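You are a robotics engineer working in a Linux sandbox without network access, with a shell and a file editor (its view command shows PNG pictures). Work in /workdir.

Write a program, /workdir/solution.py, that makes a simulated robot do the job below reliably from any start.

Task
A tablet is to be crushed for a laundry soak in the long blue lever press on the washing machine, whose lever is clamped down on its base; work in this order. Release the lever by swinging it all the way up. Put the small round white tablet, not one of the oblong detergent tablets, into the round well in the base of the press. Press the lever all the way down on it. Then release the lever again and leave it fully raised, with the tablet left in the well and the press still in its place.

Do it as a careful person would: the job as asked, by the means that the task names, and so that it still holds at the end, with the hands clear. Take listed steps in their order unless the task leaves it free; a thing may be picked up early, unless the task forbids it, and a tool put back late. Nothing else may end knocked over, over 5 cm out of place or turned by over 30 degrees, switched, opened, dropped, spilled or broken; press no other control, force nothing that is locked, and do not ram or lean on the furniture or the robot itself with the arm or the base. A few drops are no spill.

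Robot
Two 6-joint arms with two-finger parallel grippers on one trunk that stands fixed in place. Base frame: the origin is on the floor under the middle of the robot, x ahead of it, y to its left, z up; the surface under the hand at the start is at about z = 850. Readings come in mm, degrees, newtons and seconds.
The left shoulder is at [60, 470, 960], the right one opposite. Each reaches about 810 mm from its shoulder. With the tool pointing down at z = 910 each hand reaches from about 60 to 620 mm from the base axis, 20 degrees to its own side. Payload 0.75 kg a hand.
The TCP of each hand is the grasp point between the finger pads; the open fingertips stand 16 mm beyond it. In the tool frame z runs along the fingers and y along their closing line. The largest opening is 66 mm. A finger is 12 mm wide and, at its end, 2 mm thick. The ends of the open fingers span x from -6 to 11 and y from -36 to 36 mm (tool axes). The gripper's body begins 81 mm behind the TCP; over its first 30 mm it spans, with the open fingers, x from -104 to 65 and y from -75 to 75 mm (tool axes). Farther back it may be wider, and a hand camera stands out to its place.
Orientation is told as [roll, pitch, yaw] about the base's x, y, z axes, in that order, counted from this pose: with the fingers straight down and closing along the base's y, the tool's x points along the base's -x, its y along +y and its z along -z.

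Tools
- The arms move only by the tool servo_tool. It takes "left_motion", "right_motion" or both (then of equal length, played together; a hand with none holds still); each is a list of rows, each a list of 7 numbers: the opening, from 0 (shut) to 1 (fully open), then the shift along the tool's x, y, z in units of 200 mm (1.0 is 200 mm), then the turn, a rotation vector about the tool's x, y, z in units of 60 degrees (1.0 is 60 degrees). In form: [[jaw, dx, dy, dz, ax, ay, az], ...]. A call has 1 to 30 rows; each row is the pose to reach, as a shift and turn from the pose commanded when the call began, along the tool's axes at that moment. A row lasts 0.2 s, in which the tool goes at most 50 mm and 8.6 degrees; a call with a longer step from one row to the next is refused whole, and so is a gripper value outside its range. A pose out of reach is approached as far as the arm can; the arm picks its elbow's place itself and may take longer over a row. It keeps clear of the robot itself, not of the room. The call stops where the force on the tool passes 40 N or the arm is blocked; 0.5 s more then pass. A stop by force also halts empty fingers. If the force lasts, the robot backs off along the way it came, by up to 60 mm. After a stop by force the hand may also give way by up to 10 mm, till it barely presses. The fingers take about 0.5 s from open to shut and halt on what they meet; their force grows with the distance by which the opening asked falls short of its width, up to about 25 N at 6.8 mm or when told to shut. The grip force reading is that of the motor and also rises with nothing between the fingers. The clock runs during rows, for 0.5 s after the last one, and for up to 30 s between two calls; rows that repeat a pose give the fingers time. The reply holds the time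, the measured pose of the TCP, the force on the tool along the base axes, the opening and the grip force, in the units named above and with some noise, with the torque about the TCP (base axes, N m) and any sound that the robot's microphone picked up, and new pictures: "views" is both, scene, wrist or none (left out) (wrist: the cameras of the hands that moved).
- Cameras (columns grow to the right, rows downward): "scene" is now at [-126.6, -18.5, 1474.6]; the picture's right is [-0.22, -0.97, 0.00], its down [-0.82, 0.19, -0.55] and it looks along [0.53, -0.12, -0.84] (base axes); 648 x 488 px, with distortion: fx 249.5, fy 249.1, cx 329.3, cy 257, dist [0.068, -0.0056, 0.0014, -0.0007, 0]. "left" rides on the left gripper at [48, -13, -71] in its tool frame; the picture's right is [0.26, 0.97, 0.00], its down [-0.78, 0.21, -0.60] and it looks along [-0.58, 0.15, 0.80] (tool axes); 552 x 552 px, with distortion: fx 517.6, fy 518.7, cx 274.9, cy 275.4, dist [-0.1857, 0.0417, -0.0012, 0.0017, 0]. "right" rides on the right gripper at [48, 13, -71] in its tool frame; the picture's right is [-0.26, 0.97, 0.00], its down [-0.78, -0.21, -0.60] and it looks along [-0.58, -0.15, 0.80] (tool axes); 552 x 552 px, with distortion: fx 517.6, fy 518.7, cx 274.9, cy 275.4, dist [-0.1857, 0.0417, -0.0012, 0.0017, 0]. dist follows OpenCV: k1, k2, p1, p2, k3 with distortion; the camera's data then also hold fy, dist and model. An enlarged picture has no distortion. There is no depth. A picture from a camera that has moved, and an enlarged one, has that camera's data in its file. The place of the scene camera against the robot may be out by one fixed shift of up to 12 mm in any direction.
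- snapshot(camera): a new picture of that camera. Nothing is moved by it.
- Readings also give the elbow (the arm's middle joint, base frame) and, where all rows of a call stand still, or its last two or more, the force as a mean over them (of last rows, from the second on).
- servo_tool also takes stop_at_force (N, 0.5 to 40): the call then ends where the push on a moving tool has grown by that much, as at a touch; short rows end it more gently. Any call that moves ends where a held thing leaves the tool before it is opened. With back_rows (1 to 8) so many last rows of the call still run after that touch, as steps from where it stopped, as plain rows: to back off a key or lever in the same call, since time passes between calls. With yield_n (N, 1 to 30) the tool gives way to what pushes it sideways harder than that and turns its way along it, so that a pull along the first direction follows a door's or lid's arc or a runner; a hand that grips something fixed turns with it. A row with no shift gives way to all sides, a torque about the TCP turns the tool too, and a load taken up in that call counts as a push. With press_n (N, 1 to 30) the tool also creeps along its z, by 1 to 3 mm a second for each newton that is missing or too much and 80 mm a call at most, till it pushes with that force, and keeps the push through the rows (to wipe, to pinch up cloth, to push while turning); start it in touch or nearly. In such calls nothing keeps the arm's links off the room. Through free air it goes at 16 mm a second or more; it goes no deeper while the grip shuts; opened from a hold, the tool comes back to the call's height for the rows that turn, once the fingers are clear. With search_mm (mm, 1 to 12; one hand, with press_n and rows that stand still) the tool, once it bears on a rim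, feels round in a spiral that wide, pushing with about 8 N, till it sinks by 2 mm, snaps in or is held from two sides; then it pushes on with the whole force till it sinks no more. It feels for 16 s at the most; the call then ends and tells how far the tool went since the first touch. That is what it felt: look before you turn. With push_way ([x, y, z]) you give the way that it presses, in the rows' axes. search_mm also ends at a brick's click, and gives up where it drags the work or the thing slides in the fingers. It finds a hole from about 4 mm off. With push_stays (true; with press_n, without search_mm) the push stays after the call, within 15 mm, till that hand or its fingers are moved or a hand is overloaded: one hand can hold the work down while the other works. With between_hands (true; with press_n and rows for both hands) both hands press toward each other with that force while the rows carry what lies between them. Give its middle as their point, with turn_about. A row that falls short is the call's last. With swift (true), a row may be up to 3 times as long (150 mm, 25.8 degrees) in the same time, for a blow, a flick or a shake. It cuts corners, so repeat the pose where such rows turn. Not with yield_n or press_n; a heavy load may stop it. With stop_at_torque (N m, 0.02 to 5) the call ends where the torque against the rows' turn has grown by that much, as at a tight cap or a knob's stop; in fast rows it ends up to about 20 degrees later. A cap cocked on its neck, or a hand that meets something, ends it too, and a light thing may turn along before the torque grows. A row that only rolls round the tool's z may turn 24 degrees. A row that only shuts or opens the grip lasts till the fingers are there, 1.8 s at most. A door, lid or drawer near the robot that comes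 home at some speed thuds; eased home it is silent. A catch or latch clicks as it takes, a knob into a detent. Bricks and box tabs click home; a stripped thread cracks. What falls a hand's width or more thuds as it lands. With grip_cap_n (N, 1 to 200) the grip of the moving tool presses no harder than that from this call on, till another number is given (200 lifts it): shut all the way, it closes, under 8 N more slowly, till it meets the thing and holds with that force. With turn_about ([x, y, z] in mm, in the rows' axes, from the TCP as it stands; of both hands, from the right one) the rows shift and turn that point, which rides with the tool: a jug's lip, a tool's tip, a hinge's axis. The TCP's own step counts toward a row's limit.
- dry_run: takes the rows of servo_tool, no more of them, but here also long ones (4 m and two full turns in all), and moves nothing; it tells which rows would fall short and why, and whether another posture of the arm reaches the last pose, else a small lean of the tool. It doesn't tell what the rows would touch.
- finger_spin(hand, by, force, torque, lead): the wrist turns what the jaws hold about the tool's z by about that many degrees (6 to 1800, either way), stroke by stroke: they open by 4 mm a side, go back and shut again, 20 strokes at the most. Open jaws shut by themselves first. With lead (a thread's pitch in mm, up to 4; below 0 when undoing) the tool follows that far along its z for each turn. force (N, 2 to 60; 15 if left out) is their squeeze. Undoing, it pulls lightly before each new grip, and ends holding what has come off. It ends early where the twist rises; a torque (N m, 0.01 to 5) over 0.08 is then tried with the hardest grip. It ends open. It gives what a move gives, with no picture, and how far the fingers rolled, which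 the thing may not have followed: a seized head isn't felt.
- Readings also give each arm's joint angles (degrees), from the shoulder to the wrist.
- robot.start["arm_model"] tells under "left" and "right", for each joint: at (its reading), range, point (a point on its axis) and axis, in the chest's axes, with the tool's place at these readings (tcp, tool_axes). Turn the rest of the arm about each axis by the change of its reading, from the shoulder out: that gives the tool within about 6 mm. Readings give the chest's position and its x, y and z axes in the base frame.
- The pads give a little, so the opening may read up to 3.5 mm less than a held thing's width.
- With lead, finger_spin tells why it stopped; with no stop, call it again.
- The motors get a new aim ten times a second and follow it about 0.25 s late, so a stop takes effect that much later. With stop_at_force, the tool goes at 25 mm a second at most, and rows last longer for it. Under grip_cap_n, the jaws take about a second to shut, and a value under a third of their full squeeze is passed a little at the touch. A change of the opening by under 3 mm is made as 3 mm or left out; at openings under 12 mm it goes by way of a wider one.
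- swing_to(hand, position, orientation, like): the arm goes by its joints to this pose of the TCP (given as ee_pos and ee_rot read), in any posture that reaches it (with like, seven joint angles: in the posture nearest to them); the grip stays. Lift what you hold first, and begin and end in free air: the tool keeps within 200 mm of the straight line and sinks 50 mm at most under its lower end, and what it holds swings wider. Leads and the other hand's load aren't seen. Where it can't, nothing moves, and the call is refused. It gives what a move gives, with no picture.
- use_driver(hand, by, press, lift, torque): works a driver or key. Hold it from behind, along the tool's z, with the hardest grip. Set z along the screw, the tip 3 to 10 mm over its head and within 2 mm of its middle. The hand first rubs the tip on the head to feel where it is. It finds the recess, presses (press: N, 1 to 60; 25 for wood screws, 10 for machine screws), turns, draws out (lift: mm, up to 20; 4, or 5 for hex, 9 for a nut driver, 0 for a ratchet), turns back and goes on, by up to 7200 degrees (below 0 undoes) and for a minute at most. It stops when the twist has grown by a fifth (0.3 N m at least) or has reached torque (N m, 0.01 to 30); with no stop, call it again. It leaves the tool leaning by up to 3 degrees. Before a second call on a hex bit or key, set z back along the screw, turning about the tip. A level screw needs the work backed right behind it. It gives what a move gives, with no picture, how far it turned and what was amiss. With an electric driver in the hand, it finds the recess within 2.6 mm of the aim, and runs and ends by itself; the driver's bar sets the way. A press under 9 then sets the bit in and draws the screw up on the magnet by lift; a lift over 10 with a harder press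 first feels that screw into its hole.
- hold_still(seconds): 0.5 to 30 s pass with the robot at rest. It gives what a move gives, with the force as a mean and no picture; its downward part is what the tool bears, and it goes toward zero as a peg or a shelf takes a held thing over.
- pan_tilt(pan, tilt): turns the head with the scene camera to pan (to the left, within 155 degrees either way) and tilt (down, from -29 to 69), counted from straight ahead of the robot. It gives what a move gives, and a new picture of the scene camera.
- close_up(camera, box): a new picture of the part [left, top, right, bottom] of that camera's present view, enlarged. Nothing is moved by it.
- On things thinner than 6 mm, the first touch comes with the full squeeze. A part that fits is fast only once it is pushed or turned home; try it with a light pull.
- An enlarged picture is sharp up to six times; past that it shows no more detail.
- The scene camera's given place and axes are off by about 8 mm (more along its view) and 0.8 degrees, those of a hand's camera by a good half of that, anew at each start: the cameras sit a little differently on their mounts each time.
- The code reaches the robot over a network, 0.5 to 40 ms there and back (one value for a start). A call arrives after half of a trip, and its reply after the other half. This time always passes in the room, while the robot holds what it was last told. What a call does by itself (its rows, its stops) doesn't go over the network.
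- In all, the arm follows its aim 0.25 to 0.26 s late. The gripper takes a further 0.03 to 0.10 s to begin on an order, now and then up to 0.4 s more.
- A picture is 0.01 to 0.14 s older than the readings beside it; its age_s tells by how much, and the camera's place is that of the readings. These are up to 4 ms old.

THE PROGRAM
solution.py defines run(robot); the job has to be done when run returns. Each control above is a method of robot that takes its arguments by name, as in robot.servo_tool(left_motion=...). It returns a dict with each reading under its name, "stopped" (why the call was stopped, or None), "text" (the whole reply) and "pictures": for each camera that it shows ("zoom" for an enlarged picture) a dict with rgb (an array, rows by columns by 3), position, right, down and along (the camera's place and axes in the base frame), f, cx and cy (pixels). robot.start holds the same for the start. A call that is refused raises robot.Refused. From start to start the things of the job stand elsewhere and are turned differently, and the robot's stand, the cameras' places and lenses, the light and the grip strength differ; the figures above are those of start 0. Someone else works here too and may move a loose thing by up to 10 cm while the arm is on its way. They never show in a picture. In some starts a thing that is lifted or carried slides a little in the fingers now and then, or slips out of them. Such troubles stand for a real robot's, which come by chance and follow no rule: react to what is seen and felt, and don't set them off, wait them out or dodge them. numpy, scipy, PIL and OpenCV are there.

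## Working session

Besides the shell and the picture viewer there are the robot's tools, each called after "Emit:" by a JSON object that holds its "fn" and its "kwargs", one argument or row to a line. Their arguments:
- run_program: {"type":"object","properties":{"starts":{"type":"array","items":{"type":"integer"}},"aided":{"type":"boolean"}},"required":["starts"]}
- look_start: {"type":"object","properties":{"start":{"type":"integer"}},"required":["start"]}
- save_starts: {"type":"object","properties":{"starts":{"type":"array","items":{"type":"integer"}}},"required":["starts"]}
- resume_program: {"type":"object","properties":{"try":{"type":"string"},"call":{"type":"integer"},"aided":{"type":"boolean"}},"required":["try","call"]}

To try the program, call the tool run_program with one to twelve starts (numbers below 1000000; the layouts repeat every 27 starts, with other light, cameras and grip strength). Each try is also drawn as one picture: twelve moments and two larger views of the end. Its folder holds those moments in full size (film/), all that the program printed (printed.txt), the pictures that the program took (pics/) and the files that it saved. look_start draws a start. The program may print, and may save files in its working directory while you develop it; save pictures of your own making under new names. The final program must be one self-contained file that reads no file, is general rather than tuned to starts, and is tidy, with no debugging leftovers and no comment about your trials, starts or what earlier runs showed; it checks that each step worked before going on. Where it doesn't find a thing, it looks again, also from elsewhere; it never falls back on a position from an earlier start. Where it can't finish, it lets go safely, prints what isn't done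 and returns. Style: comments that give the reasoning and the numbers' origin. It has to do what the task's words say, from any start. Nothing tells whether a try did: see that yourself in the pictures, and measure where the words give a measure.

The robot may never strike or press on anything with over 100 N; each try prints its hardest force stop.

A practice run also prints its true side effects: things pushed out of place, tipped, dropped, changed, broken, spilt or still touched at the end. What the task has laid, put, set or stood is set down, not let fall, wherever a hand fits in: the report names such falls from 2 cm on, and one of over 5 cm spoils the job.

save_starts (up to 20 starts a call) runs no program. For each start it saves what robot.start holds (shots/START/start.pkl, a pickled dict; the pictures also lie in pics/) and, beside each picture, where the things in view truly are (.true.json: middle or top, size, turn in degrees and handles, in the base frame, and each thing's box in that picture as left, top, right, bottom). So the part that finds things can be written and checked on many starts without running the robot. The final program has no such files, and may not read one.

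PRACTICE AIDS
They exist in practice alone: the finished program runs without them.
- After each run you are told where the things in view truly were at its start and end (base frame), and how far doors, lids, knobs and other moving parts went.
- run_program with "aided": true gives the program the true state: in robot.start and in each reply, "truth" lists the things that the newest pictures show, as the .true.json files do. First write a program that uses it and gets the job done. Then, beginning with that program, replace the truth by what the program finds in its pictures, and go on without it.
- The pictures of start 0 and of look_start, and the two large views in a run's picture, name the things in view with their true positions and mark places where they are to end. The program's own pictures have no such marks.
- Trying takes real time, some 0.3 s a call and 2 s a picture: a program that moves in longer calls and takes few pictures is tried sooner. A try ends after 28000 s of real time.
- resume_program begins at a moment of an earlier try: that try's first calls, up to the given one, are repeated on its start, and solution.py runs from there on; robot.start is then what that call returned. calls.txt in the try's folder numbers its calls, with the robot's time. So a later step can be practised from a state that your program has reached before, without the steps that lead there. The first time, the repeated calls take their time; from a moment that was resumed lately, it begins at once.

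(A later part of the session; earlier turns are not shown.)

```bash
cd /workdir/dev; cat p1_geo.py p2_arm.py
```

```text
from contextlib import suppress
from itertools import product

import cv2
import numpy as np
from scipy.linalg import block_diag
from scipy.ndimage import gaussian_filter, map_coordinates, shift
from scipy.optimize import least_squares

# ------------------------------------------------------------------ geometry
# Millimetres and degrees throughout. A pose is (position, rotation matrix).

UP = np.array([0.0, 0.0, 1.0])
TOOL_DOWN = np.diag([-1.0, 1.0, -1.0])      # the tool's axes at roll = pitch = yaw = 0
TOP_Z = 850.0                               # top of the washing machine


class Trouble(Exception):
    """A step that can't be finished; the text says what isn't done."""


class Slip(Exception):
    """Something didn't go as planned; letting go, looking again and starting over may mend it."""


def check(condition, complaint):
    if not condition:
        raise Slip(complaint)


def turn(x=0.0, y=0.0, z=0.0):
    """Rotation matrix of a rotation vector."""
    return cv2.Rodrigues(np.radians([x, y, z]))[0]


def rotvec(rot):
    return np.degrees(cv2.Rodrigues(np.ascontiguousarray(rot))[0].ravel())


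def unit(v):
    return v / np.maximum(np.linalg.norm(v, axis=-1, keepdims=True), 1e-9)


def from_rpy(rpy):
    return turn(z=rpy[2]) @ turn(y=rpy[1]) @ turn(x=rpy[0]) @ TOOL_DOWN


def to_rpy(rot):
    m = rot @ TOOL_DOWN
    return np.degrees([np.arctan2(m[2, 1], m[2, 2]), -np.arcsin(m[2, 0]), np.arctan2(m[1, 0], m[0, 0])])


def leaning(tilt, heading):
    """Tool axes with the fingers `tilt` off straight down, pointing toward `heading`.

    The jaws close level and the camera is on the upper side, from where it
    looks down past the fingertips at the work.
    """
    return turn(z=heading) @ turn(y=-tilt) @ TOOL_DOWN @ turn(z=180)


class Camera:
    """A picture with its lens and a pose (columns of `axes`: right, down, along)."""

    def __init__(self, picture, position=None, axes=None):
        self.picture = picture
        self.position = np.array(picture["position"], float) if position is None else position
        self.axes = np.column_stack([picture[k] for k in ("right", "down", "along")]) if axes is None else axes
        self.focal = np.array([picture["f"], picture.get("fy", picture["f"])], float)
        self.centre = np.array([picture["cx"], picture["cy"]], float)
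        self.dist = np.array(picture.get("dist", np.zeros(5)), float)

    def nudged(self, error, about=None):
        """The camera shifted by error[:3] and turned by error[3:] about a point (its own place)."""
        about = self.position if about is None else about
        rot = turn(*error[3:])
        return Camera(self.picture, about + rot @ (self.position - about) + error[:3], rot @ self.axes)

    def within(self, origin, rot):
        """The same camera, told in the frame that has this pose."""
        return Camera(self.picture, (self.position - origin) @ rot, rot.T @ self.axes)

    def project(self, points):
        local = (np.atleast_2d(points) - self.position) @ self.axes
        x, y = (local[:, :2] / np.maximum(local[:, 2:], 1.0)).T
        k1, k2, p1, p2, k3 = self.dist
        r2 = x * x + y * y
        k = 1 + r2 * (k1 + r2 * (k2 + r2 * k3))
        bent = np.column_stack([x * k + 2 * p1 * x * y + p2 * (r2 + 2 * x * x),
                                y * k + p1 * (r2 + 2 * y * y) + 2 * p2 * x * y])
        return bent * self.focal + self.centre

    def on_level(self, pixels, z):
        """The points at height z that these pixels show."""
        bent = (np.atleast_2d(pixels).astype(float) - self.centre) / self.focal
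        flat = cv2.undistortPoints(bent[:, None], np.eye(3), self.dist)[:, 0]
        rays = np.column_stack([flat, np.ones(len(flat))]) @ self.axes.T
        return self.position + rays * ((z - self.position[2]) / np.minimum(rays[:, 2:], -1e-3))


def sample(image, pixels, outside=np.nan):
    return map_coordinates(image, [pixels[..., 1], pixels[..., 0]], order=1, cval=outside)


def find_steps(image, pixels, normals, reach, least, allowed):
    """Seek along each normal, within `reach` pixels, the steepest rise of `image`.

    allowed(before, after) gets the pixels 4 px either side of each candidate.
    Returns which normals met a rise of `least` per pixel, and where.
    """
    offsets = np.arange(-reach - 1, reach + 1.5)
    line = pixels[:, None] + normals[:, None] * offsets[:, None]
    slope = np.nan_to_num(np.gradient(sample(image, line), axis=1))
    side = 4 * normals[:, None]
    score = np.where(allowed(line - side, line + side), slope, 0)
    best = score[:, 1:-1].argmax(axis=1) + 1
    rows = np.arange(len(best))
    a, b, c = slope[rows, best - 1], slope[rows, best], slope[rows, best + 1]
    found = (score[rows, best] > least) & (b >= a) & (b >= c)
    peak = offsets[best] + 0.5 * (a - c) / np.minimum(a - 2 * b + c, -1e-6)
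    return found, pixels + normals * peak[:, None]


# ------------------------------------------------------------------ the arms

FULL_OPEN = 66.0
# Each joint is a spring with friction. Unloaded, its command lies SAG beyond
# its reading, and DRAG farther in the direction in which it last moved
# (measured with slow staircase moves).
SAG = np.array([0.0, -1.5, -0.15, 0.0, 0.0, 0.0])
DRAG = np.array([0.2, 1.2, 0.45, 0.2, 0.3, 0.2])
STIFFNESS = np.array([2.5, 3.4, 8.0, 0.9, 2.0, 0.26])       # N m a degree: force readings against lags
# Outline of a fingertip as the hand camera sees it: tool x, distance outward
# from the gripping face, tool z (fitted to pictures of the open hand).
FINGER_OUTLINE = np.array([[11.9, 6.7, -2.0], [7.9, 0.0, 16.0], [-2.5, 0.0, 16.0], [-6.7, 0.0, -9.0]])
HEEL = np.array([-2.5, 0.0, 16.0])          # its corner away from the camera: lowest when the hand leans
# High up and off to its own side, an arm hides nothing from the scene camera.
PARK = np.array([25.0, -10.0, 85.0, 0.0, 75.0, 40.0])


def play(moves, **options):
    """Play joint commands as rows: equally many for each arm in `moves`. False if the robot stopped the call."""
    arms = list(moves)
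    path, ahead = [np.array([arm.command for arm in arms])], list(np.stack([moves[arm] for arm in arms], axis=1))
    while ahead:                            # steps are cut until each is within a row's 50 mm and 8.6 degrees
        size = np.abs(ahead[0] - path[-1]).max() / 12
        for arm, before, after in zip(arms, path[-1], ahead[0]):
            (p0, r0), (p1, r1) = arm.forward(before), arm.forward(after)
            size = max(size, np.linalg.norm(p1 - p0) / 48, np.linalg.norm(rotvec(r1 @ r0.T)) / 8.3)
        if size > 1:
            ahead[:1] = np.linspace(path[-1], ahead[0], int(size) + 2)[1:]
        else:
            path.append(ahead.pop(0))
    for first in range(1, len(path), 30):
        chunk, motions = np.array(path[first:first + 30]), {}
        for arm, commands in zip(arms, chunk.transpose(1, 0, 2)):
            p0, r0 = arm.forward(arm.command)
            rows = [[arm.opening / FULL_OPEN, *((p - p0) @ r0 / 200), *(rotvec(r0.T @ r) / 60)]
                    for p, r in map(arm.forward, commands)]
            motions[arm.side + "_motion"] = np.array(rows).tolist()
        try:
            reply = arms[0].robot.servo_tool(**motions, **options)
        except arms[0].robot.Refused as refusal:
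            raise Slip(f"a move was refused ({refusal})")
        for arm, command in zip(arms, chunk[-1]):
            arm.command = command
        for arm in (arms[0], arms[0].other):
            arm.read(reply)
            if reply["stopped"]:            # a stop resets the commands of both arms, moving or not
                arm.command = arm.q + SAG
        if reply["stopped"]:
            say(reply["stopped"][:75])
            return False
    return True


class Arm:
    """One arm, driven in joint space so that its friction can be allowed for.

    `offset` is the estimate of true minus read joint angles; the poses given
    to and returned by this class are true ones.
    """

    JOINTS = [0, 1, 3, 4, 5, 6]             # the third of the seven readings is a dummy

    def __init__(self, robot, side):
        self.robot, self.side, self.other = robot, side, None
        self.sign = 1 if side == "left" else -1
        model = robot.start["arm_model"][side]
        chest = np.array(robot.start["chest axes"]).T
        origin = np.array(robot.start["chest position"])
        self.at = np.array(model["at"])[self.JOINTS]
        self.limits = np.array(model["range"])[self.JOINTS].T + [[4], [-4]]
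        self.points = np.array(model["point"])[self.JOINTS] @ chest.T + origin
        self.axes = unit(np.array(model["axis"])[self.JOINTS] @ chest.T)
        self.tcp = chest @ model["tcp"] + origin
        u, _, vt = np.linalg.svd(chest @ np.array(model["tool_axes"]).T)
        self.tool = u @ vt
        self.shoulder = self.points[1]
        self.offset = np.zeros(6)
        self.opening = FULL_OPEN
        self.read(robot.start)
        self.command = self.q + SAG
        self.mount = Camera(robot.start["pictures"][side]).within(*self.forward(self.q))

    def read(self, reply):
        """Take in a reply. The tool's pose is told more finely than the joints, so they are refined by it."""
        self.reply = reply
        rough = np.array(reply[self.side + "_joint angles"])[self.JOINTS]
        told = np.array(reply[self.side + "_ee_pos"]), from_rpy(reply[self.side + "_ee_rot"])
        self.q = self.inverse(*told, rough, bounded=False)[0]
        self.width = reply[self.side + "_gripper_width"]
        self.force = np.array(reply[self.side + "_wrist_force"], float)
        self.torque = np.array(reply[self.side + "_wrist_torque"], float)

    def forward(self, q, jacobian=False):
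        rot, shift, axes, points = np.eye(3), np.zeros(3), [], []
        for axis, point, angle in zip(self.axes, self.points, q - self.at):
            axes.append(rot @ axis)
            points.append(rot @ point + shift)
            rot = rot @ turn(*(axis * angle))
            shift = points[-1] - rot @ point
        tcp = rot @ self.tcp + shift
        if not jacobian:
            return tcp, rot @ self.tool
        return tcp, rot @ self.tool, np.hstack([np.radians(np.cross(axes, tcp - np.array(points))), axes]).T

    def inverse(self, position, rot, q, bounded=True):
        """Joint angles near q for a pose, and by how much they miss it (a degree counts as 2 mm)."""
        weight = np.array([1, 1, 1, 2, 2, 2.0])
        for _ in range(40):
            now, now_rot, jac = self.forward(q, jacobian=True)
            miss = np.r_[position - now, rotvec(rot @ now_rot.T)] * weight
            jac = jac * weight[:, None]
            step = np.linalg.solve(jac.T @ jac + 0.02 * np.eye(6), jac.T @ miss)
            if np.abs(step).max() < 0.005:
                break
            q = q + step * min(1, 15 / np.abs(step).max())
            if bounded:
                q = np.clip(q, *self.limits)
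        return q, np.linalg.norm(miss)

    def joints_for(self, position, rot, near=None):
        """Joint readings at which the tool truly has this pose, and the miss."""
        q, miss = self.inverse(np.asarray(position, float), rot, (self.q if near is None else near) + self.offset)
        return q - self.offset, miss

    def pivot(self, q, point, position, edge):
        """Joint readings near q that put a point of the tool at a position, its jaws' faces along `edge`.

        Shoulder and elbow stay as they are, until the wrist is nearly straight. Their
        friction is ten times that of the other joints, and shows in the force reading.
        """
        q, rested = q + self.offset, [1, 2] if q[4] > 25 else [4]
        for _ in range(12):
            tcp, rot, jac = self.forward(q, jacobian=True)
            spin = np.radians(jac[3:].T)
            jac = np.column_stack([jac[:3].T + np.cross(spin, rot @ point), 100 * np.cross(spin, rot[:, 1]) @ edge]).T
            jac[:, rested] = 0
            miss = np.r_[position - tcp - rot @ point, -100 * rot[:, 1] @ edge]
            q = np.clip(q + np.linalg.solve(jac.T @ jac + 0.01 * np.eye(6), jac.T @ miss), *self.limits)
        check(np.linalg.norm(miss) < 3, "the lever is out of reach")
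        return q - self.offset

    def posture_for(self, position, rot):
        """Joint readings for a pose far from the present one; the wrist roll may lie anywhere between its stops."""
        way = position - self.shoulder
        pan = np.degrees(np.arctan2(-self.sign * way[1], way[0]))
        found = [self.joints_for(position, rot, np.array([pan, 30, 70, forearm, 60, roll]))
                 for forearm, roll in product((-70, 0, 70), (-120, 0, 120))]
        q, miss = min(found, key=lambda f: f[1] + 10 * (f[0][4] < 0))       # one wrist branch throughout
        check(miss < 6, f"the {self.side} hand can't reach {np.round(position)}")
        return q

    @property
    def pose(self):
        return self.forward(self.q + self.offset)

    def camera(self, picture, offset=None):
        position, rot = self.forward(self.q + (self.offset if offset is None else offset))
        return Camera(picture, position + rot @ self.mount.position, rot @ self.mount.axes)

    def snapshot(self):
        """A picture with fresh readings beside it, since the joints creep at rest."""
        self.send([self.command], views="wrist")
        return self.reply["pictures"][self.side]

    def send(self, commands, **options):
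        return play({self: commands}, **options)

    def strain(self, q, force, at=(0, 0, 0), torque=0):
        """How far the commands must lie beyond the joints for a point of the tool to push and twist (N mm) so hard."""
        _, rot, jac = self.forward(q + self.offset, jacobian=True)
        return (np.degrees(jac[:3]).T @ force + jac[3:].T @ (np.cross(rot @ at, force) + torque)) / 1000 / STIFFNESS

    def follow(self, poses, **options):
        """Pass through true poses, one a row, each joint led by the lag that its direction of travel needs."""
        path = [self.q]
        for position, rot in poses:
            q, miss = self.joints_for(position, rot, path[-1])
            check(miss < 6, f"the {self.side} hand can't reach {np.round(position)}")
            path.append(q)
        return self.track(path[1:], **options)

    def travel(self, goal, **options):
        """Straight move in joint space, some degrees a row."""
        rows = int((np.abs(goal - self.q) / [3, 3, 4, 6, 6, 8]).max()) + 1
        return self.track(np.linspace(self.q, goal, rows + 1)[1:], **options)

    def track(self, path, **options):
        q, lag, commands = self.q, self.command - self.q, []
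        for ahead in path:
            # A tenth of the dead zone's travel is enough to call it a reversal.
            lag = np.clip(lag + 10 * (ahead - q), SAG - DRAG, SAG + DRAG)
            commands.append(ahead + lag)
            q = ahead
        return self.send(commands + commands[-1:], **options)

    def go(self, position, rot=None, step=20.0, **options):
        """Straight move, `step` mm a row."""
        p0, r0 = self.pose
        swing = np.zeros(3) if rot is None else rotvec(rot @ r0.T)
        rows = int(max(np.linalg.norm(position - p0) / step, np.linalg.norm(swing) / 5)) + 1
        return self.follow([(p0 + (position - p0) * k, turn(*(swing * k)) @ r0)
                            for k in np.arange(1, rows + 1) / rows], **options)

    def settle(self, position, rot, within=1.0, tries=6):
        """Trim the pose by the readings. A joint that must reverse gets most of its dead zone at once."""
        goal = self.joints_for(position, rot)[0]
        for _ in range(tries):
            if np.linalg.norm(self.pose[0] - position) < within:
                return True
            error, lag = goal - self.q, self.command - self.q
            way = np.sign(error) * (np.abs(error) > 0.05)
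            lag = np.where(way * (lag - SAG) < 0.7 * DRAG * np.abs(way), SAG + 0.7 * DRAG * way, lag)
            lag = np.clip(lag, SAG - 1.3 * DRAG - 0.3, SAG + 1.3 * DRAG + 0.3)
            if not self.send([goal + lag] * 2):
                break
        return np.linalg.norm(self.pose[0] - position) < within

    def jaws(self, opening, rows=4, **options):
        self.opening = float(np.clip(opening, 0, FULL_OPEN))
        return self.send([self.command] * rows, **options)

    def swing(self, q):
        """Joint move through free air. Its goal is absolute, so the commanded pose is known again after it."""
        position, rot = self.forward(q)
        self.read(self.robot.swing_to(hand=self.side, position=position.tolist(), orientation=to_rpy(rot).tolist(),
                                      like=np.insert(q, 2, 0.0).tolist()))
        self.command = q

    def park(self):
        self.opening = FULL_OPEN
        self.travel(PARK)
        self.swing(PARK)

    def finger_lines(self, width):
        """Points on the outline of both fingertips, and the outline's direction at them."""
        points, ways = [], []
        for side in (-1, 1):
            corners = (FINGER_OUTLINE + [0, width / 2, 0]) * [1, side, 1]
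            for a, b, count in zip(corners, corners[1:], (10, 5, 10)):
                points += [a + (b - a) * t for t in np.linspace(0.15, 0.85, count)]
                ways += [side * (b - a)] * count
        return np.array(points), np.array(ways)

    def find_mount(self, pictures):
        """Measure where the camera sits against the fingertips, from pictures of the open hand.

        The mount is off by several millimetres, more than the tablet is
        thick. The fingers are black in every picture, so the brightest of all
        shows them against something light.
        """
        bright = gaussian_filter(np.max([p["rgb"].max(axis=2) for p in pictures], axis=0).astype(float), 1)
        points, ways = self.finger_lines(self.width)
        error, spread = np.zeros(6), np.array([3.5, 3.0, 5.0, 0.3, 0.3, 0.3])
        for reach in (50, 25, 12, 6):
            camera = self.mount.nudged(error)
            pixels = camera.project(points)
            normals = unit(camera.project(points + 0.01 * ways) - pixels) @ [[0, 1], [-1, 0]]
            found, edges = find_steps(bright, pixels, normals, reach, 6,
                                      lambda a, b: (sample(bright, a) < 105) & (sample(bright, b) > 90))

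            def misfit(e):
                return np.r_[((self.mount.nudged(e).project(points) - edges) * normals).sum(axis=1)[found], e / spread]

            error = least_squares(misfit, error, loss="soft_l1", f_scale=reach / 6).x
        fitting = (np.abs(misfit(error)[:-6]) < 2).sum()
        if fitting >= 35:
            self.mount = self.mount.nudged(error)
        return fitting >= 35

    def finger_mask(self, shape):
        """Where the fingers cover the picture, with 6 px to spare."""
        mask = np.zeros(shape, np.uint8)
        for side in (-1, 1):
            root = [[24, 0, -40], [24, 28, -40], [-14, 0, -50], [-14, 28, -50]]
            corners = (np.vstack([FINGER_OUTLINE, root]) + [0, self.width / 2, 0]) * [1, side, 1]
            between = np.vstack([corners[[1, 2]].repeat(4, axis=0) * (1 - t) + np.tile(corners[4:], (2, 1)) * t
                                 for t in (0.3, 0.5, 0.7)])
            pixels = self.mount.project(np.vstack([corners[:4], between]))
            cv2.fillConvexPoly(mask, cv2.convexHull(np.clip(pixels, -3000, 3000).astype(np.int32)), 1)
        return cv2.dilate(mask, np.ones((13, 13), np.uint8)).astype(float)
```

```bash
cd /workdir/dev; cat p3_press.py
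```

```text
# ------------------------------------------------------------------ the press
# Its frame: origin on the machine's top under the middle of the base, x toward
# the hinge, z up. The sizes come from edge fits to pictures from all sides.

HINGE = np.array([80.0, 0.0, 36.0])
WELL, WELL_RADIUS = np.array([30.0, 0.0, 16.0]), 20.0       # middle of the well's floor
RIM_RADIUS, RIM_Z = 27.3, 19.0              # outer top edge of the steel ring
RAM = np.array([-50.0, 0.0, -12.0])         # middle of the steel ram, from the hinge of the lowered lever
LEVER_TRAVEL = 100.0                        # from clamped down to its upper stop
LEVER = 1                                   # its place in press_parts
CUBE = np.array([[x, y, z] for x in (-1, 1) for y in (-1, 1) for z in (-1, 1)])


def press_parts(angle):
    """Base, lever and the two cheeks as rounded boxes: middle, half sizes, rounding, axes."""
    flat, swung = np.eye(3), turn(y=angle)
    return [(np.array([0, 0, 5.0]), np.array([100, 37.5, 5.0]), 3.5, flat),
            (HINGE + swung @ [-90, 0, 1.0], np.array([100.3, 15, 5.2]), 3.5, swung),
            (np.array([78, 22.4, 26.0]), np.array([17.5, 3.7, 18]), 2.0, flat),
            (np.array([78, -22.4, 26.0]), np.array([17.5, 3.7, 18]), 2.0, flat)]


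def crosses(eye, points, part):
    """Whether the lines of sight through these points meet a box."""
    middle, half, _, axes = part
    start, ways = (eye - middle) @ axes, (points - eye) @ axes + 1e-9
    a, b = (-half - start) / ways, (half - start) / ways
    return np.minimum(a, b).max(axis=1) < np.maximum(a, b).min(axis=1)


def contour_marks(eye, parts):
    """Marks, 4 mm apart, on the box edges that bound each part as seen from `eye`: part, edge's axis, place."""
    marks = []
    for index, (middle, half, rounding, axes) in enumerate(parts):
        local, core = (eye - middle) @ axes, half - rounding
        for axis in range(3):
            i, j = (axis + 1) % 3, (axis + 2) % 3
            count = max(1, int(core[axis] / 2))
            for si, sj in ((-1, -1), (-1, 1), (1, -1), (1, 1)):
                if (si * local[i] > core[i]) != (sj * local[j] > core[j]):
                    place = np.zeros((count, 3))
                    place[:, i], place[:, j], place[:, axis] = si, sj, (2 * np.arange(count) + 1) / count - 1
                    marks += [(index, axis, *p) for p in place]
    return np.array(marks)


def contour(eye, parts, marks):
    """The points where lines of sight graze the rounded edges at these marks, outward normals, edge directions."""
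    index, axis = marks[:, :2].astype(int).T
    middle, half, rounding, axes = (np.array(column)[index] for column in zip(*parts))
    core = middle + np.einsum("nij,nj->ni", axes, marks[:, 2:] * (half - rounding[:, None]))
    along = axes[np.arange(len(axis)), :, axis]
    normals = unit(np.cross(along, core - eye))
    normals *= np.sign((normals * (core - middle)).sum(axis=1))[:, None]
    return core + rounding[:, None] * normals, normals, along


def balanced(rgb):
    """The picture with its colour cast taken out, by its light grey parts."""
    rgb = rgb.astype(float)
    high, low = rgb.max(axis=2), rgb.min(axis=2)
    grey = (high > 110) & (high < 250) & (high - low < 0.2 * high)
    if grey.sum() < 500:
        return rgb
    cast = np.median(rgb[grey], axis=0)
    return rgb * cast.mean() / cast


def blueness(rgb):
    rgb = balanced(rgb)
    return gaussian_filter(rgb[..., 2] - rgb[..., 0], 1)


def silhouette(camera, angle, shape):
    """Mask of the press, for a camera given in the frame of the press."""
    mask = np.zeros(shape, np.uint8)
    for middle, half, _, axes in press_parts(angle):
        corners = camera.project(middle + (CUBE * half) @ axes.T)
        cv2.fillConvexPoly(mask, cv2.convexHull(np.clip(corners, -3000, 3000).astype(np.int32)), 1)
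    return mask


def rough_press(camera, angles):
    """The x, y, heading and lever angle at which the silhouette best covers the strong blue of a picture, or None."""
    strong = (blueness(camera.picture["rgb"]) > 45).astype(np.float32)
    best, best_score = None, 0.5            # the steel parts cost it up to 0.3; other blue things score under 0.4
    for heading, angle in product(range(-40, 41, 8), angles):
        origin = camera.on_level(np.array(strong.shape[::-1]) * [0.5, 0.6], TOP_Z)[0]
        for _ in range(3):                  # drawn anew at each better place, for the perspective
            model = silhouette(camera.within(origin, turn(z=heading)), angle, strong.shape).astype(np.float32)
            halo = cv2.dilate(model, np.ones((21, 21), np.uint8))
            u, v, width, height = cv2.boundingRect(halo.astype(np.uint8))
            if width == 0:
                break
            match = cv2.matchTemplate(strong, (2 * model - halo)[v:v + height, u:u + width], cv2.TM_CCORR)
            _, score, _, corner = cv2.minMaxLoc(match)
            origin = camera.on_level(camera.project(origin) + np.subtract(corner, (u, v)), TOP_Z)[0]
        else:
            score /= max(model.sum(), 3000)                 # a sliver at the picture's edge doesn't count
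            if score > best_score:
                best, best_score = [*origin[:2], heading, angle], score
    return best


class PressEdges:
    """The edges of the press that a camera should see: its outline, and the far half of the well's rim."""

    def __init__(self, camera, angle, blue, hidden):
        self.blue, self.hidden = blue, hidden
        eye, parts = camera.position, press_parts(angle)
        ram = (HINGE + parts[LEVER][3] @ RAM, np.array([18, 18, 9.0]), 0, parts[LEVER][3])
        marks = contour_marks(eye, parts)
        points, outward, along = contour(eye, parts, marks)
        free = ~crosses(eye, points, ram) | (np.linalg.norm(points - eye, axis=1) < np.linalg.norm(ram[0] - eye) - 20)
        for index, part in enumerate(parts):
            free &= (marks[:, 0] == index) | ~crosses(eye, points + 1.5 * outward, part)
        around = np.radians(np.arange(0, 360, 8))
        spokes = np.column_stack([np.cos(around), np.sin(around), 0 * around])
        rim = [WELL[0], 0, RIM_Z] + RIM_RADIUS * spokes
        far = ((rim - eye) * spokes).sum(axis=1) > 0
        for part in parts[1:] + [ram]:
            far &= ~crosses(eye, rim + 1.5 * spokes, part) & ~crosses(eye, rim - 1.5 * spokes, part)
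        across = unit(np.cross(np.cross(UP, spokes), rim - eye))
        inward = -across * np.sign((across * spokes).sum(axis=1))[:, None]     # from blue to steel
        self.marks, self.rim = marks[free], rim[far]
        points, outward = np.vstack([points[free], rim[far]]), np.vstack([outward[free], inward[far]])
        self.pixels = camera.project(points)
        self.normals = unit(camera.project(points + 0.5 * outward) - self.pixels)
        self.expected = ((sample(hidden, self.pixels) == 0) & (sample(hidden, self.pixels + 5 * self.normals) == 0)
                         & ((points - eye) @ camera.axes[:, 2] > 20))
        # Pixels of outline that each mark stands for: few where an edge is seen end-on.
        along = np.vstack([along[free], np.cross(UP, spokes)[far]])
        self.lengths = np.linalg.norm(camera.project(points + 4 * along) - self.pixels, axis=1) * self.expected
        # An edge fits within 2 px, or from close by within the 1.5 mm to which the model's roundings are good.
        self.tolerance = np.maximum(2.0, 1.5 * camera.focal[0] / np.linalg.norm(points - eye, axis=1))
        self.on_lever = np.r_[self.marks[:, 0] == LEVER, np.zeros(len(self.rim), bool)]
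        self.found, self.edges = self.expected, self.pixels

    def seek(self, reach):
        """Find each edge by itself, within `reach` pixels."""
        def blue_to_other(inside, outside):
            return ((sample(self.blue, inside) > 22) & (sample(self.blue, outside) < 28)
                    & (sample(self.hidden, inside) == 0) & (sample(self.hidden, outside) == 0))

        found, self.edges = find_steps(-self.blue, self.pixels, self.normals, reach, 4, blue_to_other)
        self.found = found & self.expected

    def seek_whole(self, reach):
        """Shift the outline as a whole to where it best has blue inside and none outside."""
        shifts = np.array(list(product(range(-reach, reach + 1, 8), repeat=2)))
        pixels, normals = self.pixels[self.expected] + shifts[:, None], self.normals[self.expected]
        score = sum((sample(self.blue, pixels - gap * normals) > 40) & (sample(self.blue, pixels + gap * normals) < 28)
                    for gap in (8, 16, 30)) @ self.lengths[self.expected]
        self.edges = self.pixels + shifts[np.argmax(score - 0.5 * np.linalg.norm(shifts, axis=1))]

    def misfit(self, camera, angle):
        """Pixels from each edge of the model to the one found; 0 where none was."""
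        points = np.vstack([contour(camera.position, press_parts(angle), self.marks)[0], self.rim])
        return np.where(self.found, ((camera.project(points) - self.edges) * self.normals).sum(axis=1), 0)


class World:
    """A Kalman estimate of the press's place and of the errors of the robot's own readings.

    Every look at the press refines both, so a hand that has looked at it from
    close by knows its fingertips against the press to about a millimetre.
    """

    PRESS, SCENE = slice(0, 3), slice(3, 9)                 # x, y, heading; shift and turn of the scene camera
    # The side view is always taken in one posture. With joint offsets of its
    # own, which then stay the same, it tells truly how far the press has moved.
    OFFSETS = {"left": slice(9, 15), "right": slice(15, 21), "side view": slice(21, 27)}
    HOME = slice(27, 29)                    # where the press belongs; this too is known better with every look
    # What the robot's data sheet allows the scene camera, and joint offsets
    # that give the hands its few millimetres and 2 to 6 degrees.
    SPREAD = np.array([30, 30, 10] + [10, 10, 10, 0.8, 0.8, 0.8] + [0.7, 0.7, 1.0, 2.5, 2.5, 3.0] * 3 + [1, 1])
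    # What those offsets leave unexplained in a single look.
    LOOK_SPREAD = np.array([0.5, 0.5, 0.5, 0.25, 0.25, 0.25])

    def __init__(self, robot):
        self.robot = robot
        self.left, self.right = Arm(robot, "left"), Arm(robot, "right")
        self.left.other, self.right.other = self.right, self.left
        self.state = np.zeros(len(self.SPREAD))
        self.covariance = np.diag(self.SPREAD ** 2)
        right, side = self.OFFSETS["right"], self.OFFSETS["side view"]      # one arm, so mostly the same offsets
        self.covariance[right, side] = self.covariance[side, right] = 0.85 * self.covariance[right, right]
        self.looked_from, self.overview = {}, None
        self.left_astray = None             # how far from home the hands left the press; None while they move it
        self.angle, self.pressed = 0.0, False               # the lever's angle; whether it has been down on the tablet
        self.friction, self.pinning = 3000.0, 30.0          # N mm that the hinge takes; most newtons on the base

    def frame(self, state=None):
        x, y, heading = (self.state if state is None else state)[self.PRESS]
        return np.array([x, y, TOP_Z]), turn(z=heading)

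    def place(self, point):
        """A point of the press in the base frame."""
        origin, rot = self.frame()
        return origin + rot @ point

    def local(self, point):
        """A point of the base frame in that of the press."""
        origin, rot = self.frame()
        return (point - origin) @ rot

    @property
    def astray(self):
        return self.state[:2] - self.state[self.HOME]

    def set_home(self):
        """The press belongs where it is now: that part of the state becomes a copy of its place, errors and all."""
        copy = np.r_[:self.HOME.start, 0, 1]
        self.state, self.covariance = self.state[copy], self.covariance[np.ix_(copy, copy)]
        self.covariance[self.HOME, self.HOME] += 0.1 * np.eye(2)
        self.left_astray = np.zeros(2)

    def scene_camera(self, picture, state=None):
        return Camera(picture).nudged((self.state if state is None else state)[self.SCENE])

    def loosen(self, place, heading):
        """Allow for the press having moved since the last look."""
        self.covariance[self.PRESS, self.PRESS] += np.diag([place ** 2, place ** 2, heading ** 2])

    def update(self, picture, arm=None, view=None, angle_spread=1.0):
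        """Fit the press in a hand's picture, or with no arm in a scene picture. False if it doesn't fit."""
        blue = blueness(picture["rgb"])
        hidden = arm.finger_mask(blue.shape) if arm else np.zeros(blue.shape)
        hidden = np.maximum(hidden, cv2.morphologyEx(((picture["rgb"].max(axis=2) < 70) & (blue < 8)).astype(float),
                                                     cv2.MORPH_OPEN, np.ones((15, 15))))     # the other hand
        if arm:                             # the offsets change with the posture, so the newest look counts most
            own, moved = self.OFFSETS[view], np.abs(arm.q - self.looked_from.get(view, arm.q)).max()
            self.covariance[own, own] += np.diag(self.SPREAD[own] * min(moved / 100, 0.5)) ** 2
            self.looked_from[view] = arm.q
        # Fitted are the state, this look's own error and the lever's angle, all in units of their spread.
        size = len(self.state)
        prior = np.r_[self.state, np.zeros(6), np.clip(self.angle, 0, LEVER_TRAVEL)]
        root = block_diag(np.linalg.cholesky(self.covariance), np.diag(self.LOOK_SPREAD * (1 if arm else 0.1)), angle_spread)

        def unpack(z):
            s = prior + root @ z
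            if arm:
                camera = arm.camera(picture, s[own]).nudged(s[size:-1], about=arm.pose[0])
            else:
                camera = self.scene_camera(picture, s).nudged(s[size:-1])
            return camera.within(*self.frame(s)), s[-1]

        def refine(wide, angle_guess):
            z = np.r_[np.zeros(size + 6), angle_guess]
            for reach in wide + (40, 24, 12, 6, 4):
                edges = PressEdges(*unpack(z), blue, hidden)
                if reach in wide:
                    edges.seek_whole(reach)
                else:
                    edges.seek(reach)
                for _ in range(4):                          # Gauss-Newton with Cauchy weights
                    misfit = edges.misfit(*unpack(z))
                    jac = np.array([edges.misfit(*unpack(z + 1e-3 * e)) - misfit for e in np.eye(len(z))]).T / 1e-3
                    weight = np.minimum(edges.lengths / 6, 1) / ((reach / 5) ** 2 + misfit ** 2)
                    information = jac.T @ (jac * weight[:, None]) + np.eye(len(z))
                    z = z - np.linalg.solve(information, jac.T @ (weight * misfit) + z)
            edges.seek(10)
            fitting = edges.lengths * (edges.found & (np.abs(edges.misfit(*unpack(z))) < edges.tolerance))
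            # The share of the outline that fits, lever and rest alike; 250 px is the least that is trusted.
            share = min(fitting.sum() / max(edges.lengths.sum(), 250),
                        (fitting[edges.on_lever].sum() + 60) / (edges.lengths[edges.on_lever].sum() + 60))
            note(share - z @ z / 400, unpack(z), edges, fitting > 0, z)
            return share - z @ z / 400, z, information

        # Before its first look a hand can be 25 mm off, which takes the wide search.
        fits = []
        for start in (((), 0), ((144, 64), 0), ((64,), 1.5), ((64,), -1.5)):
            fits.append(refine(*start))
            if fits[-1][0] > 0.88:
                break
        quality, z, information = max(fits, key=lambda fit: fit[0])
        if quality < 0.5:
            return False
        result = prior + root @ z
        self.state, self.angle = result[:size], result[-1]
        self.covariance = (root @ np.linalg.solve(information, root.T))[:size, :size]
        for hand in (self.left, self.right):
            hand.offset = self.state[self.OFFSETS[hand.side]]
        return True

    def look(self, arm, angle_spread=1.0, view=None):
        """Refine the estimate by a hand's picture; a second one is fitted more freely."""
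        if not self.update(arm.snapshot(), arm, view or arm.side, angle_spread):
            self.loosen(8, 3)
            check(self.update(arm.snapshot(), arm, view or arm.side, 2 * angle_spread), "the press isn't where it was")

    def side_look(self):
        """Look with base and lever in one picture, from 330 mm to the side: that tells the lever's angle best."""
        hand = self.right
        rot = self.frame()[1] @ leaning(24, 75) @ turn(z=180)
        eye = self.place([25, 0, 80]) - 330 * rot @ hand.mount.axes[:, 2]
        hand.opening = FULL_OPEN
        check(hand.travel(hand.posture_for(eye - rot @ hand.mount.position, rot)), "the way to the side view is blocked")
        self.look(hand, angle_spread=5, view="side view")
        say(f'side view {self.angle:.1f} {self.astray} {self.state[2]:.1f}',tru(self))

    def zoom(self, points, margin):
        """An enlarged scene picture round these points of the room."""
        height, width = self.overview["rgb"].shape[:2]
        pixels = self.scene_camera(self.overview).project(points)
        low, high = pixels.min(axis=0) - margin, pixels.max(axis=0) + margin
        box = np.clip(np.r_[low, high], 0, [width, height, width, height])
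        return self.robot.close_up(camera="scene", box=[int(v) for v in box])["pictures"]["zoom"]

    def survey(self):
        """Find the press in the scene camera, with both hands out of the way; from other head poses if need be."""
        wide = [[x, y, TOP_Z + z] for x in (250, 680) for y in (-200, 200) for z in (0, 150)]
        angles, angle_spread = [self.angle], 3.0
        for pan, tilt in ((0, 45), (0, 45), (20, 35), (-20, 55)):
            self.overview = self.robot.pan_tilt(pan=pan, tilt=tilt)["pictures"]["scene"]
            found = rough_press(self.scene_camera(self.zoom(wide, 0)), angles)
            if found is not None:
                if np.linalg.norm(found[:2] - self.state[:2]) > 15 or abs(found[2] - self.state[2]) > 8:
                    self.state[self.PRESS] = found[:3]
                    self.loosen(20, 6)
                self.loosen(8, 3)
                self.angle = found[3]
                corners = [self.place(middle + axes @ (corner * half))
                           for middle, half, _, axes in press_parts(self.angle) for corner in CUBE]
                if self.update(self.zoom(corners, 14), angle_spread=angle_spread):
                    return
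            angles, angle_spread = np.arange(0, LEVER_TRAVEL + 1, 10), 8.0
        raise Trouble("the press isn't to be seen")

    def start_over(self):
        """Park both hands and find the press and its lever anew."""
        for _ in range(3):
            self.right.park()
            self.left.park()
            self.survey()
            with suppress(Slip):
                self.side_look()
                if self.left_astray is not None and np.linalg.norm(self.astray - self.left_astray) > 20:
                    self.set_home()         # someone else has moved it, so that is its place now
                self.left_astray = self.astray
                return
        raise Trouble("the press isn't to be seen from the side")

    def persist(self, step, *arguments):
        """Do a step of the job. After a slip, look at everything anew and go on from how things then stand."""
        for _ in range(6):
            try:
                return step(*arguments)
            except Slip as slip:
                complaint = str(slip)
                print(f"{complaint}; looking again")
                self.start_over()
        raise Trouble(complaint)
```

```bash
cd /workdir/dev; cat p4_lever.py
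```

```text
# ------------------------------------------------------------------ the lever
# The press weighs 4 N and stands loose on a slippery top, and its hinge takes
# 2 to 4 N m. So the left hand pins the base while one open finger of the right
# hand takes the lever's end round.

BASE_TOP = 11.0
RESTING = 10.0                              # newtons with which the base is pinned between strokes
TABLE_SHARE = 4.0                           # newtons of a level push that the machine's top takes
# Where the base is pinned (x, y, tilt, heading): beside the lever, far from the end that the press would
# tip over. That is the hinge's end when the lever is lifted, and the front when it is pulled from upright.
AT_FRONT, AT_HINGE = (-45, 21, 43, -97), (50, 28, 43, -70)
# Pushed level, the press would turn about a pin beside the lever; once that is out of the way, the pin goes in line.
IN_LINE = (-55, 2, 43, -97)
LEVER_LENGTH, LEVER_MIDDLE, LEVER_HALF = 190.0, 1.0, 5.2    # its mid-plane lies 1 mm over the hinge
END_RADIUS = 177.0                          # where the fingertip meets it
WAYPOINTS = (38, 72)                        # the wrist alone takes the fingertip through about 35 degrees
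FRICTION_RANGE = (1500, 4300)               # N mm; more would take the hold past the robot's 40 N
GIVE = 0.47                                 # degrees by which the lever trails its aim for each newton missing
FROM_FRONT = np.array([[0, 0, 1.0], [-1, 0, 0], [0, -1, 0]])    # level, one finger over the other, camera to the right
# The fingertip that works: the lower one pushes from the front, the far one pulls from the side.
WORKING_TIP = {1: np.array([2.7, FULL_OPEN / 2, 16]), -1: HEEL + [0, FULL_OPEN / 2, 0]}


class Hold:
    """The left hand pins the base for the length of a `with` block.

    Its jaws close level, so that it bears on the edge of its pads: they have
    three times the friction of a finger's back.
    """

    def __init__(self, world, spot):
        self.world, self.hand, self.spot = world, world.left, spot
        self.pinned = None                  # the joints as the fingertip bears on the base
        self.way_out = []

    def __enter__(self):
        try:
            self.pin()
            self.recentre()
        except Slip:
            self.let_go()
            raise
        return self

    def __exit__(self, failure, *_):
        try:
            if failure is None:
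                self.recentre()
                self.world.left_astray = self.world.astray
        finally:
            self.let_go()

    def pose(self, back=0.0, up=0.0):
        x, y, tilt, heading = self.spot
        rot = self.world.frame()[1] @ leaning(tilt, heading)
        return self.world.place([x, y, BASE_TOP + up]) - rot @ (HEEL + [0, 0, back]), rot

    def fingertip(self):
        position, rot = self.hand.pose
        return position + rot @ HEEL

    def pressing(self, newtons, against=np.zeros(3)):
        """The command with which the hand stays put, presses down this hard, and meets a push on the press."""
        level = against * [1, 1, 0]
        back = -unit(level) * np.clip(np.linalg.norm(level) - TABLE_SHARE, 0, 0.65 * newtons)
        down, back = (self.hand.strain(self.pinned, force, HEEL) for force in (-newtons * UP, back))
        # The elbow is stiff enough unaided, and its share would bring the force reading near the limit.
        return self.pinned + SAG + down + back * [1, 1, 0, 1, 1, 1]

    def rest(self, newtons=RESTING):
        self.pinned = self.hand.q
        self.hand.send([self.pressing(newtons)] * 2)

    def pin(self):
        world, hand = self.world, self.hand
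        position, rot = self.pose(back=80)
        self.way_out = [position, position + [0, 80, 60]]
        hand.opening = FULL_OPEN            # shut, the fingers fill the picture
        check(hand.travel(hand.posture_for(self.way_out[-1], rot)), "the way to the base is blocked")
        for back in (80, 42):
            check(hand.go(*self.pose(back)), "the way to the base is blocked")
            world.look(hand)
        hand.jaws(0, rows=2)
        world.left_astray, self.pinned = None, hand.q
        self.bear_down()

    def step_to(self, spot):
        self.rest(0)
        check(self.hand.go(self.hand.pose[0] + 7 * UP), "the way to the base is blocked")
        self.spot = spot
        self.bear_down()

    def bear_down(self):
        hand = self.hand
        check(hand.go(*self.pose(back=8), step=10), "the way to the base is blocked")
        hand.settle(*self.pose(back=8), within=1.2)
        check(hand.go(*self.pose(up=-2), step=4), "the base was met too early")
        self.rest()
        self.rest()
        say('pin',self.world.local(self.fingertip()))
        # The looks leave the height of a stretched arm up to 6 mm out, mostly too low.
        check(-9 < self.fingertip()[2] - TOP_Z - BASE_TOP < 7, "the fingertip isn't on the base")

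    def recentre(self):
        """The base creeps under the fingertip in a stroke. Slide it back to its place, if it is 5 mm off."""
        world, hand = self.world, self.hand
        way = np.r_[-world.astray, 0]
        if np.linalg.norm(way) < 5:
            return
        tip = self.fingertip()
        goal = hand.joints_for(hand.pose[0] + way, hand.pose[1])[0]
        lag = SAG + np.clip(4 * (goal - hand.q), -DRAG, DRAG)
        force = -RESTING * UP + 2.5 * unit(way)
        commands = np.linspace(hand.q, goal, 3 + int(np.linalg.norm(way) / 5))[1:] + lag + hand.strain(goal, force, HEEL)
        undisturbed = hand.send([*commands, commands[-1]])
        self.rest()
        world.state[:2] += (self.fingertip() - tip)[:2]
        world.loosen(3, 2)
        say('drag',way[:2],(self.fingertip() - tip),tru(world))
        check(undisturbed, "the press wouldn't slide")

    def let_go(self):
        hand = self.hand
        with suppress(Slip):
            if self.pinned is not None:
                self.rest(0)
                position, rot = hand.pose
                hand.go(position - 15 * rot[:, 2])
            for position in self.way_out:
                hand.go(position)


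class LeverWork:
    """The right hand works the lever, upward (way 1) or downward (way -1), for the length of a `with` block."""

    def __init__(self, hold, way):
        self.hold, self.way = hold, way
        self.world, self.hand, self.tip = hold.world, hold.world.right, WORKING_TIP[way]
        self.aimed, self.lag = None, None   # where a stroke has the joints, and their friction

    def __enter__(self):
        """Bring the hand along its fingers toward the lever, looking at the press on the way."""
        world, hand = self.world, self.hand
        # From the front, the camera sees enough of the press only from where the lowered lever is taken.
        low = 0.0 if self.way > 0 and world.angle > 15 else None
        check(hand.travel(hand.posture_for(*self.stance(100, low))), "the way to the lever is blocked")
        world.look(hand, angle_spread=3)
        try:
            check(hand.go(*self.stance(40, low)), "the way to the lever is blocked")
            world.look(hand, angle_spread=2)
            if low is not None:
                check(hand.go(*self.stance(100, low)) and hand.go(*self.stance(100)), "the way to the lever is blocked")
            check(hand.go(*self.stance(25)), "the way to the lever is blocked")
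        except Slip:
            self.leave()
            raise
        return self

    def __exit__(self, failure, *_):
        if failure:
            self.hand.send([self.hand.q + SAG] * 2)         # unloaded first
        self.leave()
        if not failure:
            self.world.side_look()

    def leave(self):
        """Draw the fingers away from the lever: upward when they lie on it, else back along themselves."""
        position, rot = self.hand.pose
        with suppress(Slip):
            if self.way < 0 and self.world.angle < 20:
                self.hand.go(position + 40 * UP)
            else:
                self.hand.go(position - 35 * rot[:, 2])
                self.hand.go(position - 80 * rot[:, 2] + 30 * UP)

    def contact(self, angle, rot, gap=0.0):
        """Where the fingertip is with the lever at this angle; off its face, if the lever's end rests on the finger."""
        if self.way > 0:
            slope = np.degrees(np.arcsin(-rot[2, 2]))
            gap += (LEVER_LENGTH - END_RADIUS) * np.tan(np.radians(max(slope - angle, 0)))
        # A little to the left of the middle, since the base is held on its left.
        return self.world.place(HINGE + turn(y=angle) @ [-END_RADIUS, 5, LEVER_MIDDLE - self.way * (LEVER_HALF + gap)])

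    def stance(self, back=0.0, angle=None):
        """The hand's pose before a stroke, or so far back from it."""
        angle = self.world.angle if angle is None else angle
        if self.way > 0:
            # Low down, a flatter hand would meet the robot's own table; high up, a steeper one is out of reach.
            dip = np.interp(angle, [0, 40, 72], [np.interp(self.world.state[0], [385, 430], [34, 28]), 25, 10])
            # The last stroke swings the hand 35 degrees to the left, so it starts as far right as the arm's length allows.
            right = np.interp(np.linalg.norm((self.world.place(HINGE) - self.hand.shoulder)[:2]), [650, 700], [12, 0])
            heading = np.interp(angle, [50, 66, 90], [0, -right, 10 - right])
            rot, gap = turn(z=heading) @ turn(y=dip) @ FROM_FRONT, 4 + angle / 25
        else:
            rot, gap = leaning(np.interp(angle, [0, 38, 100], [40, 76, 92]), np.interp(angle, [38, 72, 100], [110, 90, 85])), 8
        return self.contact(angle, rot, gap) - rot @ (self.tip + [0, 0, back]) + 0.4 * max(back - 25, 0) * UP, rot

    def push(self, angle):
        """The force that moves the lever at this angle. Leaning on the hinge keeps a pulled press from tipping."""
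        inward = np.interp(angle, [0, 30], [0.25, 0] if self.way > 0 else [0, 0.5])
        return self.world.frame()[1] @ turn(y=angle) @ [inward, 0, self.way] * self.world.friction / END_RADIUS

    def felt_angle(self):
        """The lever's angle by the fingertip that bears on it."""
        position, rot = self.hand.pose
        x, _, z = self.world.local(position + rot @ self.tip) - HINGE
        return np.degrees(np.arctan2(z, -x) - np.arcsin((LEVER_MIDDLE - self.way * LEVER_HALF) / np.hypot(x, z)))

    def drive(self, angles, loads):
        """One call: the fingertip goes through these angles with these shares of the push, and the hold to match.

        False if the robot stopped it for the force; the base is then pinned less hard from there on.
        """
        world, hand, hold = self.world, self.hand, self.hold
        level = world.frame()[1][:, 1] if self.way > 0 else UP
        commands, holds, tip = [], [], hold.fingertip()
        for angle, load in zip(angles, loads):
            rot = hand.forward(self.aimed + hand.offset)[1]
            ahead = hand.pivot(self.aimed, self.tip, self.contact(angle, rot, gap=4 * (load == 0)), level)
            self.lag = np.clip(self.lag + 10 * (ahead - self.aimed), -DRAG, DRAG) * [1, 0, 0, 1, 1, 1]
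            self.aimed, push = ahead, load * self.push(angle)
            commands.append(ahead + SAG + self.lag + hand.strain(ahead, push, self.tip))
            holds.append(hold.pressing(min(RESTING + 2 * np.linalg.norm(push), world.pinning), push))
        undisturbed = play({hand: commands, hold.hand: holds})
        moved = hold.fingertip() - tip
        world.state[:2] += moved[:2]        # the press goes with the fingertip
        if loads[-1] == 1:
            world.angle = np.clip(self.felt_angle(), 0, LEVER_TRAVEL)
            say(f'>{angles[-1]:.1f} felt {self.felt_angle():.2f} f{world.friction:.0f} H{moved} F{np.linalg.norm(hand.force):.0f},{np.linalg.norm(hold.hand.force):.0f}',tru(world),heard(hand))
        check(np.linalg.norm(moved) < 15 and abs(moved[2]) < 6, "the hold on the base gave way")
        if not undisturbed:
            world.pinning = max(world.pinning - 2, 22)
            hold.rest()
        return undisturbed

    def stroke(self, aim):
        """Set the fingertip to the lever, take up the force and move it to `aim`."""
        world, hand = self.world, self.hand
        check(hand.go(*self.stance(), step=10), "the fingers met the lever")
        hand.settle(*self.stance(), within=1.5, tries=3)
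        self.hold.pinned, self.aimed, self.lag = self.hold.hand.q, hand.q, hand.command - hand.q - SAG
        angles = np.linspace(world.angle, aim, int(abs(aim - world.angle) / 4.5) + 2)
        world.loosen(5, 2)
        return self.drive([world.angle, world.angle, *angles], [0.2, 0.6, *np.ones(len(angles))])

    def ease_off(self):
        self.drive([self.world.angle] * 2, [0.4, 0])

    def swing(self, goal):
        """Stroke by stroke to `goal`. By how much a free stroke falls short tells the hinge's friction."""
        world, way = self.world, self.way
        for _ in range(7):
            aim = next((w for w in WAYPOINTS[::way] if way * world.angle + 10 < way * w < way * goal), goal)
            if way > 0 and world.angle > 60:
                self.hold.step_to(IN_LINE)
            undisturbed = self.stroke(aim)
            shortfall = way * (aim - world.angle)
            if undisturbed and aim < LEVER_TRAVEL:
                world.friction = np.clip(world.friction + 0.7 * shortfall / GIVE * END_RADIUS, *FRICTION_RANGE)
            self.ease_off()
            if undisturbed and aim == goal and shortfall < 10:
                return
        raise Slip("the lever doesn't follow the finger")

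    def press_home(self, expected):
        """Go down in small steps until the lever has stopped following the fingertip's aim: it bears on the tablet.

        1.2 degrees of extra trail are 2.5 N at the lever's end and 10 N on the tablet.
        """
        world = self.world
        aim = min(expected + 10, world.angle - 3)
        check(self.stroke(aim), "the stroke was stopped")
        free_trail = world.angle - aim
        while world.angle - aim < free_trail + 1.2 and aim > -5:
            free_trail = min(free_trail, world.angle - aim)
            aim -= 2.0 if world.angle > expected + 5 else 0.7
            check(self.drive([aim] * 2, [1, 1]), "the stroke was stopped")
        self.ease_off()
```

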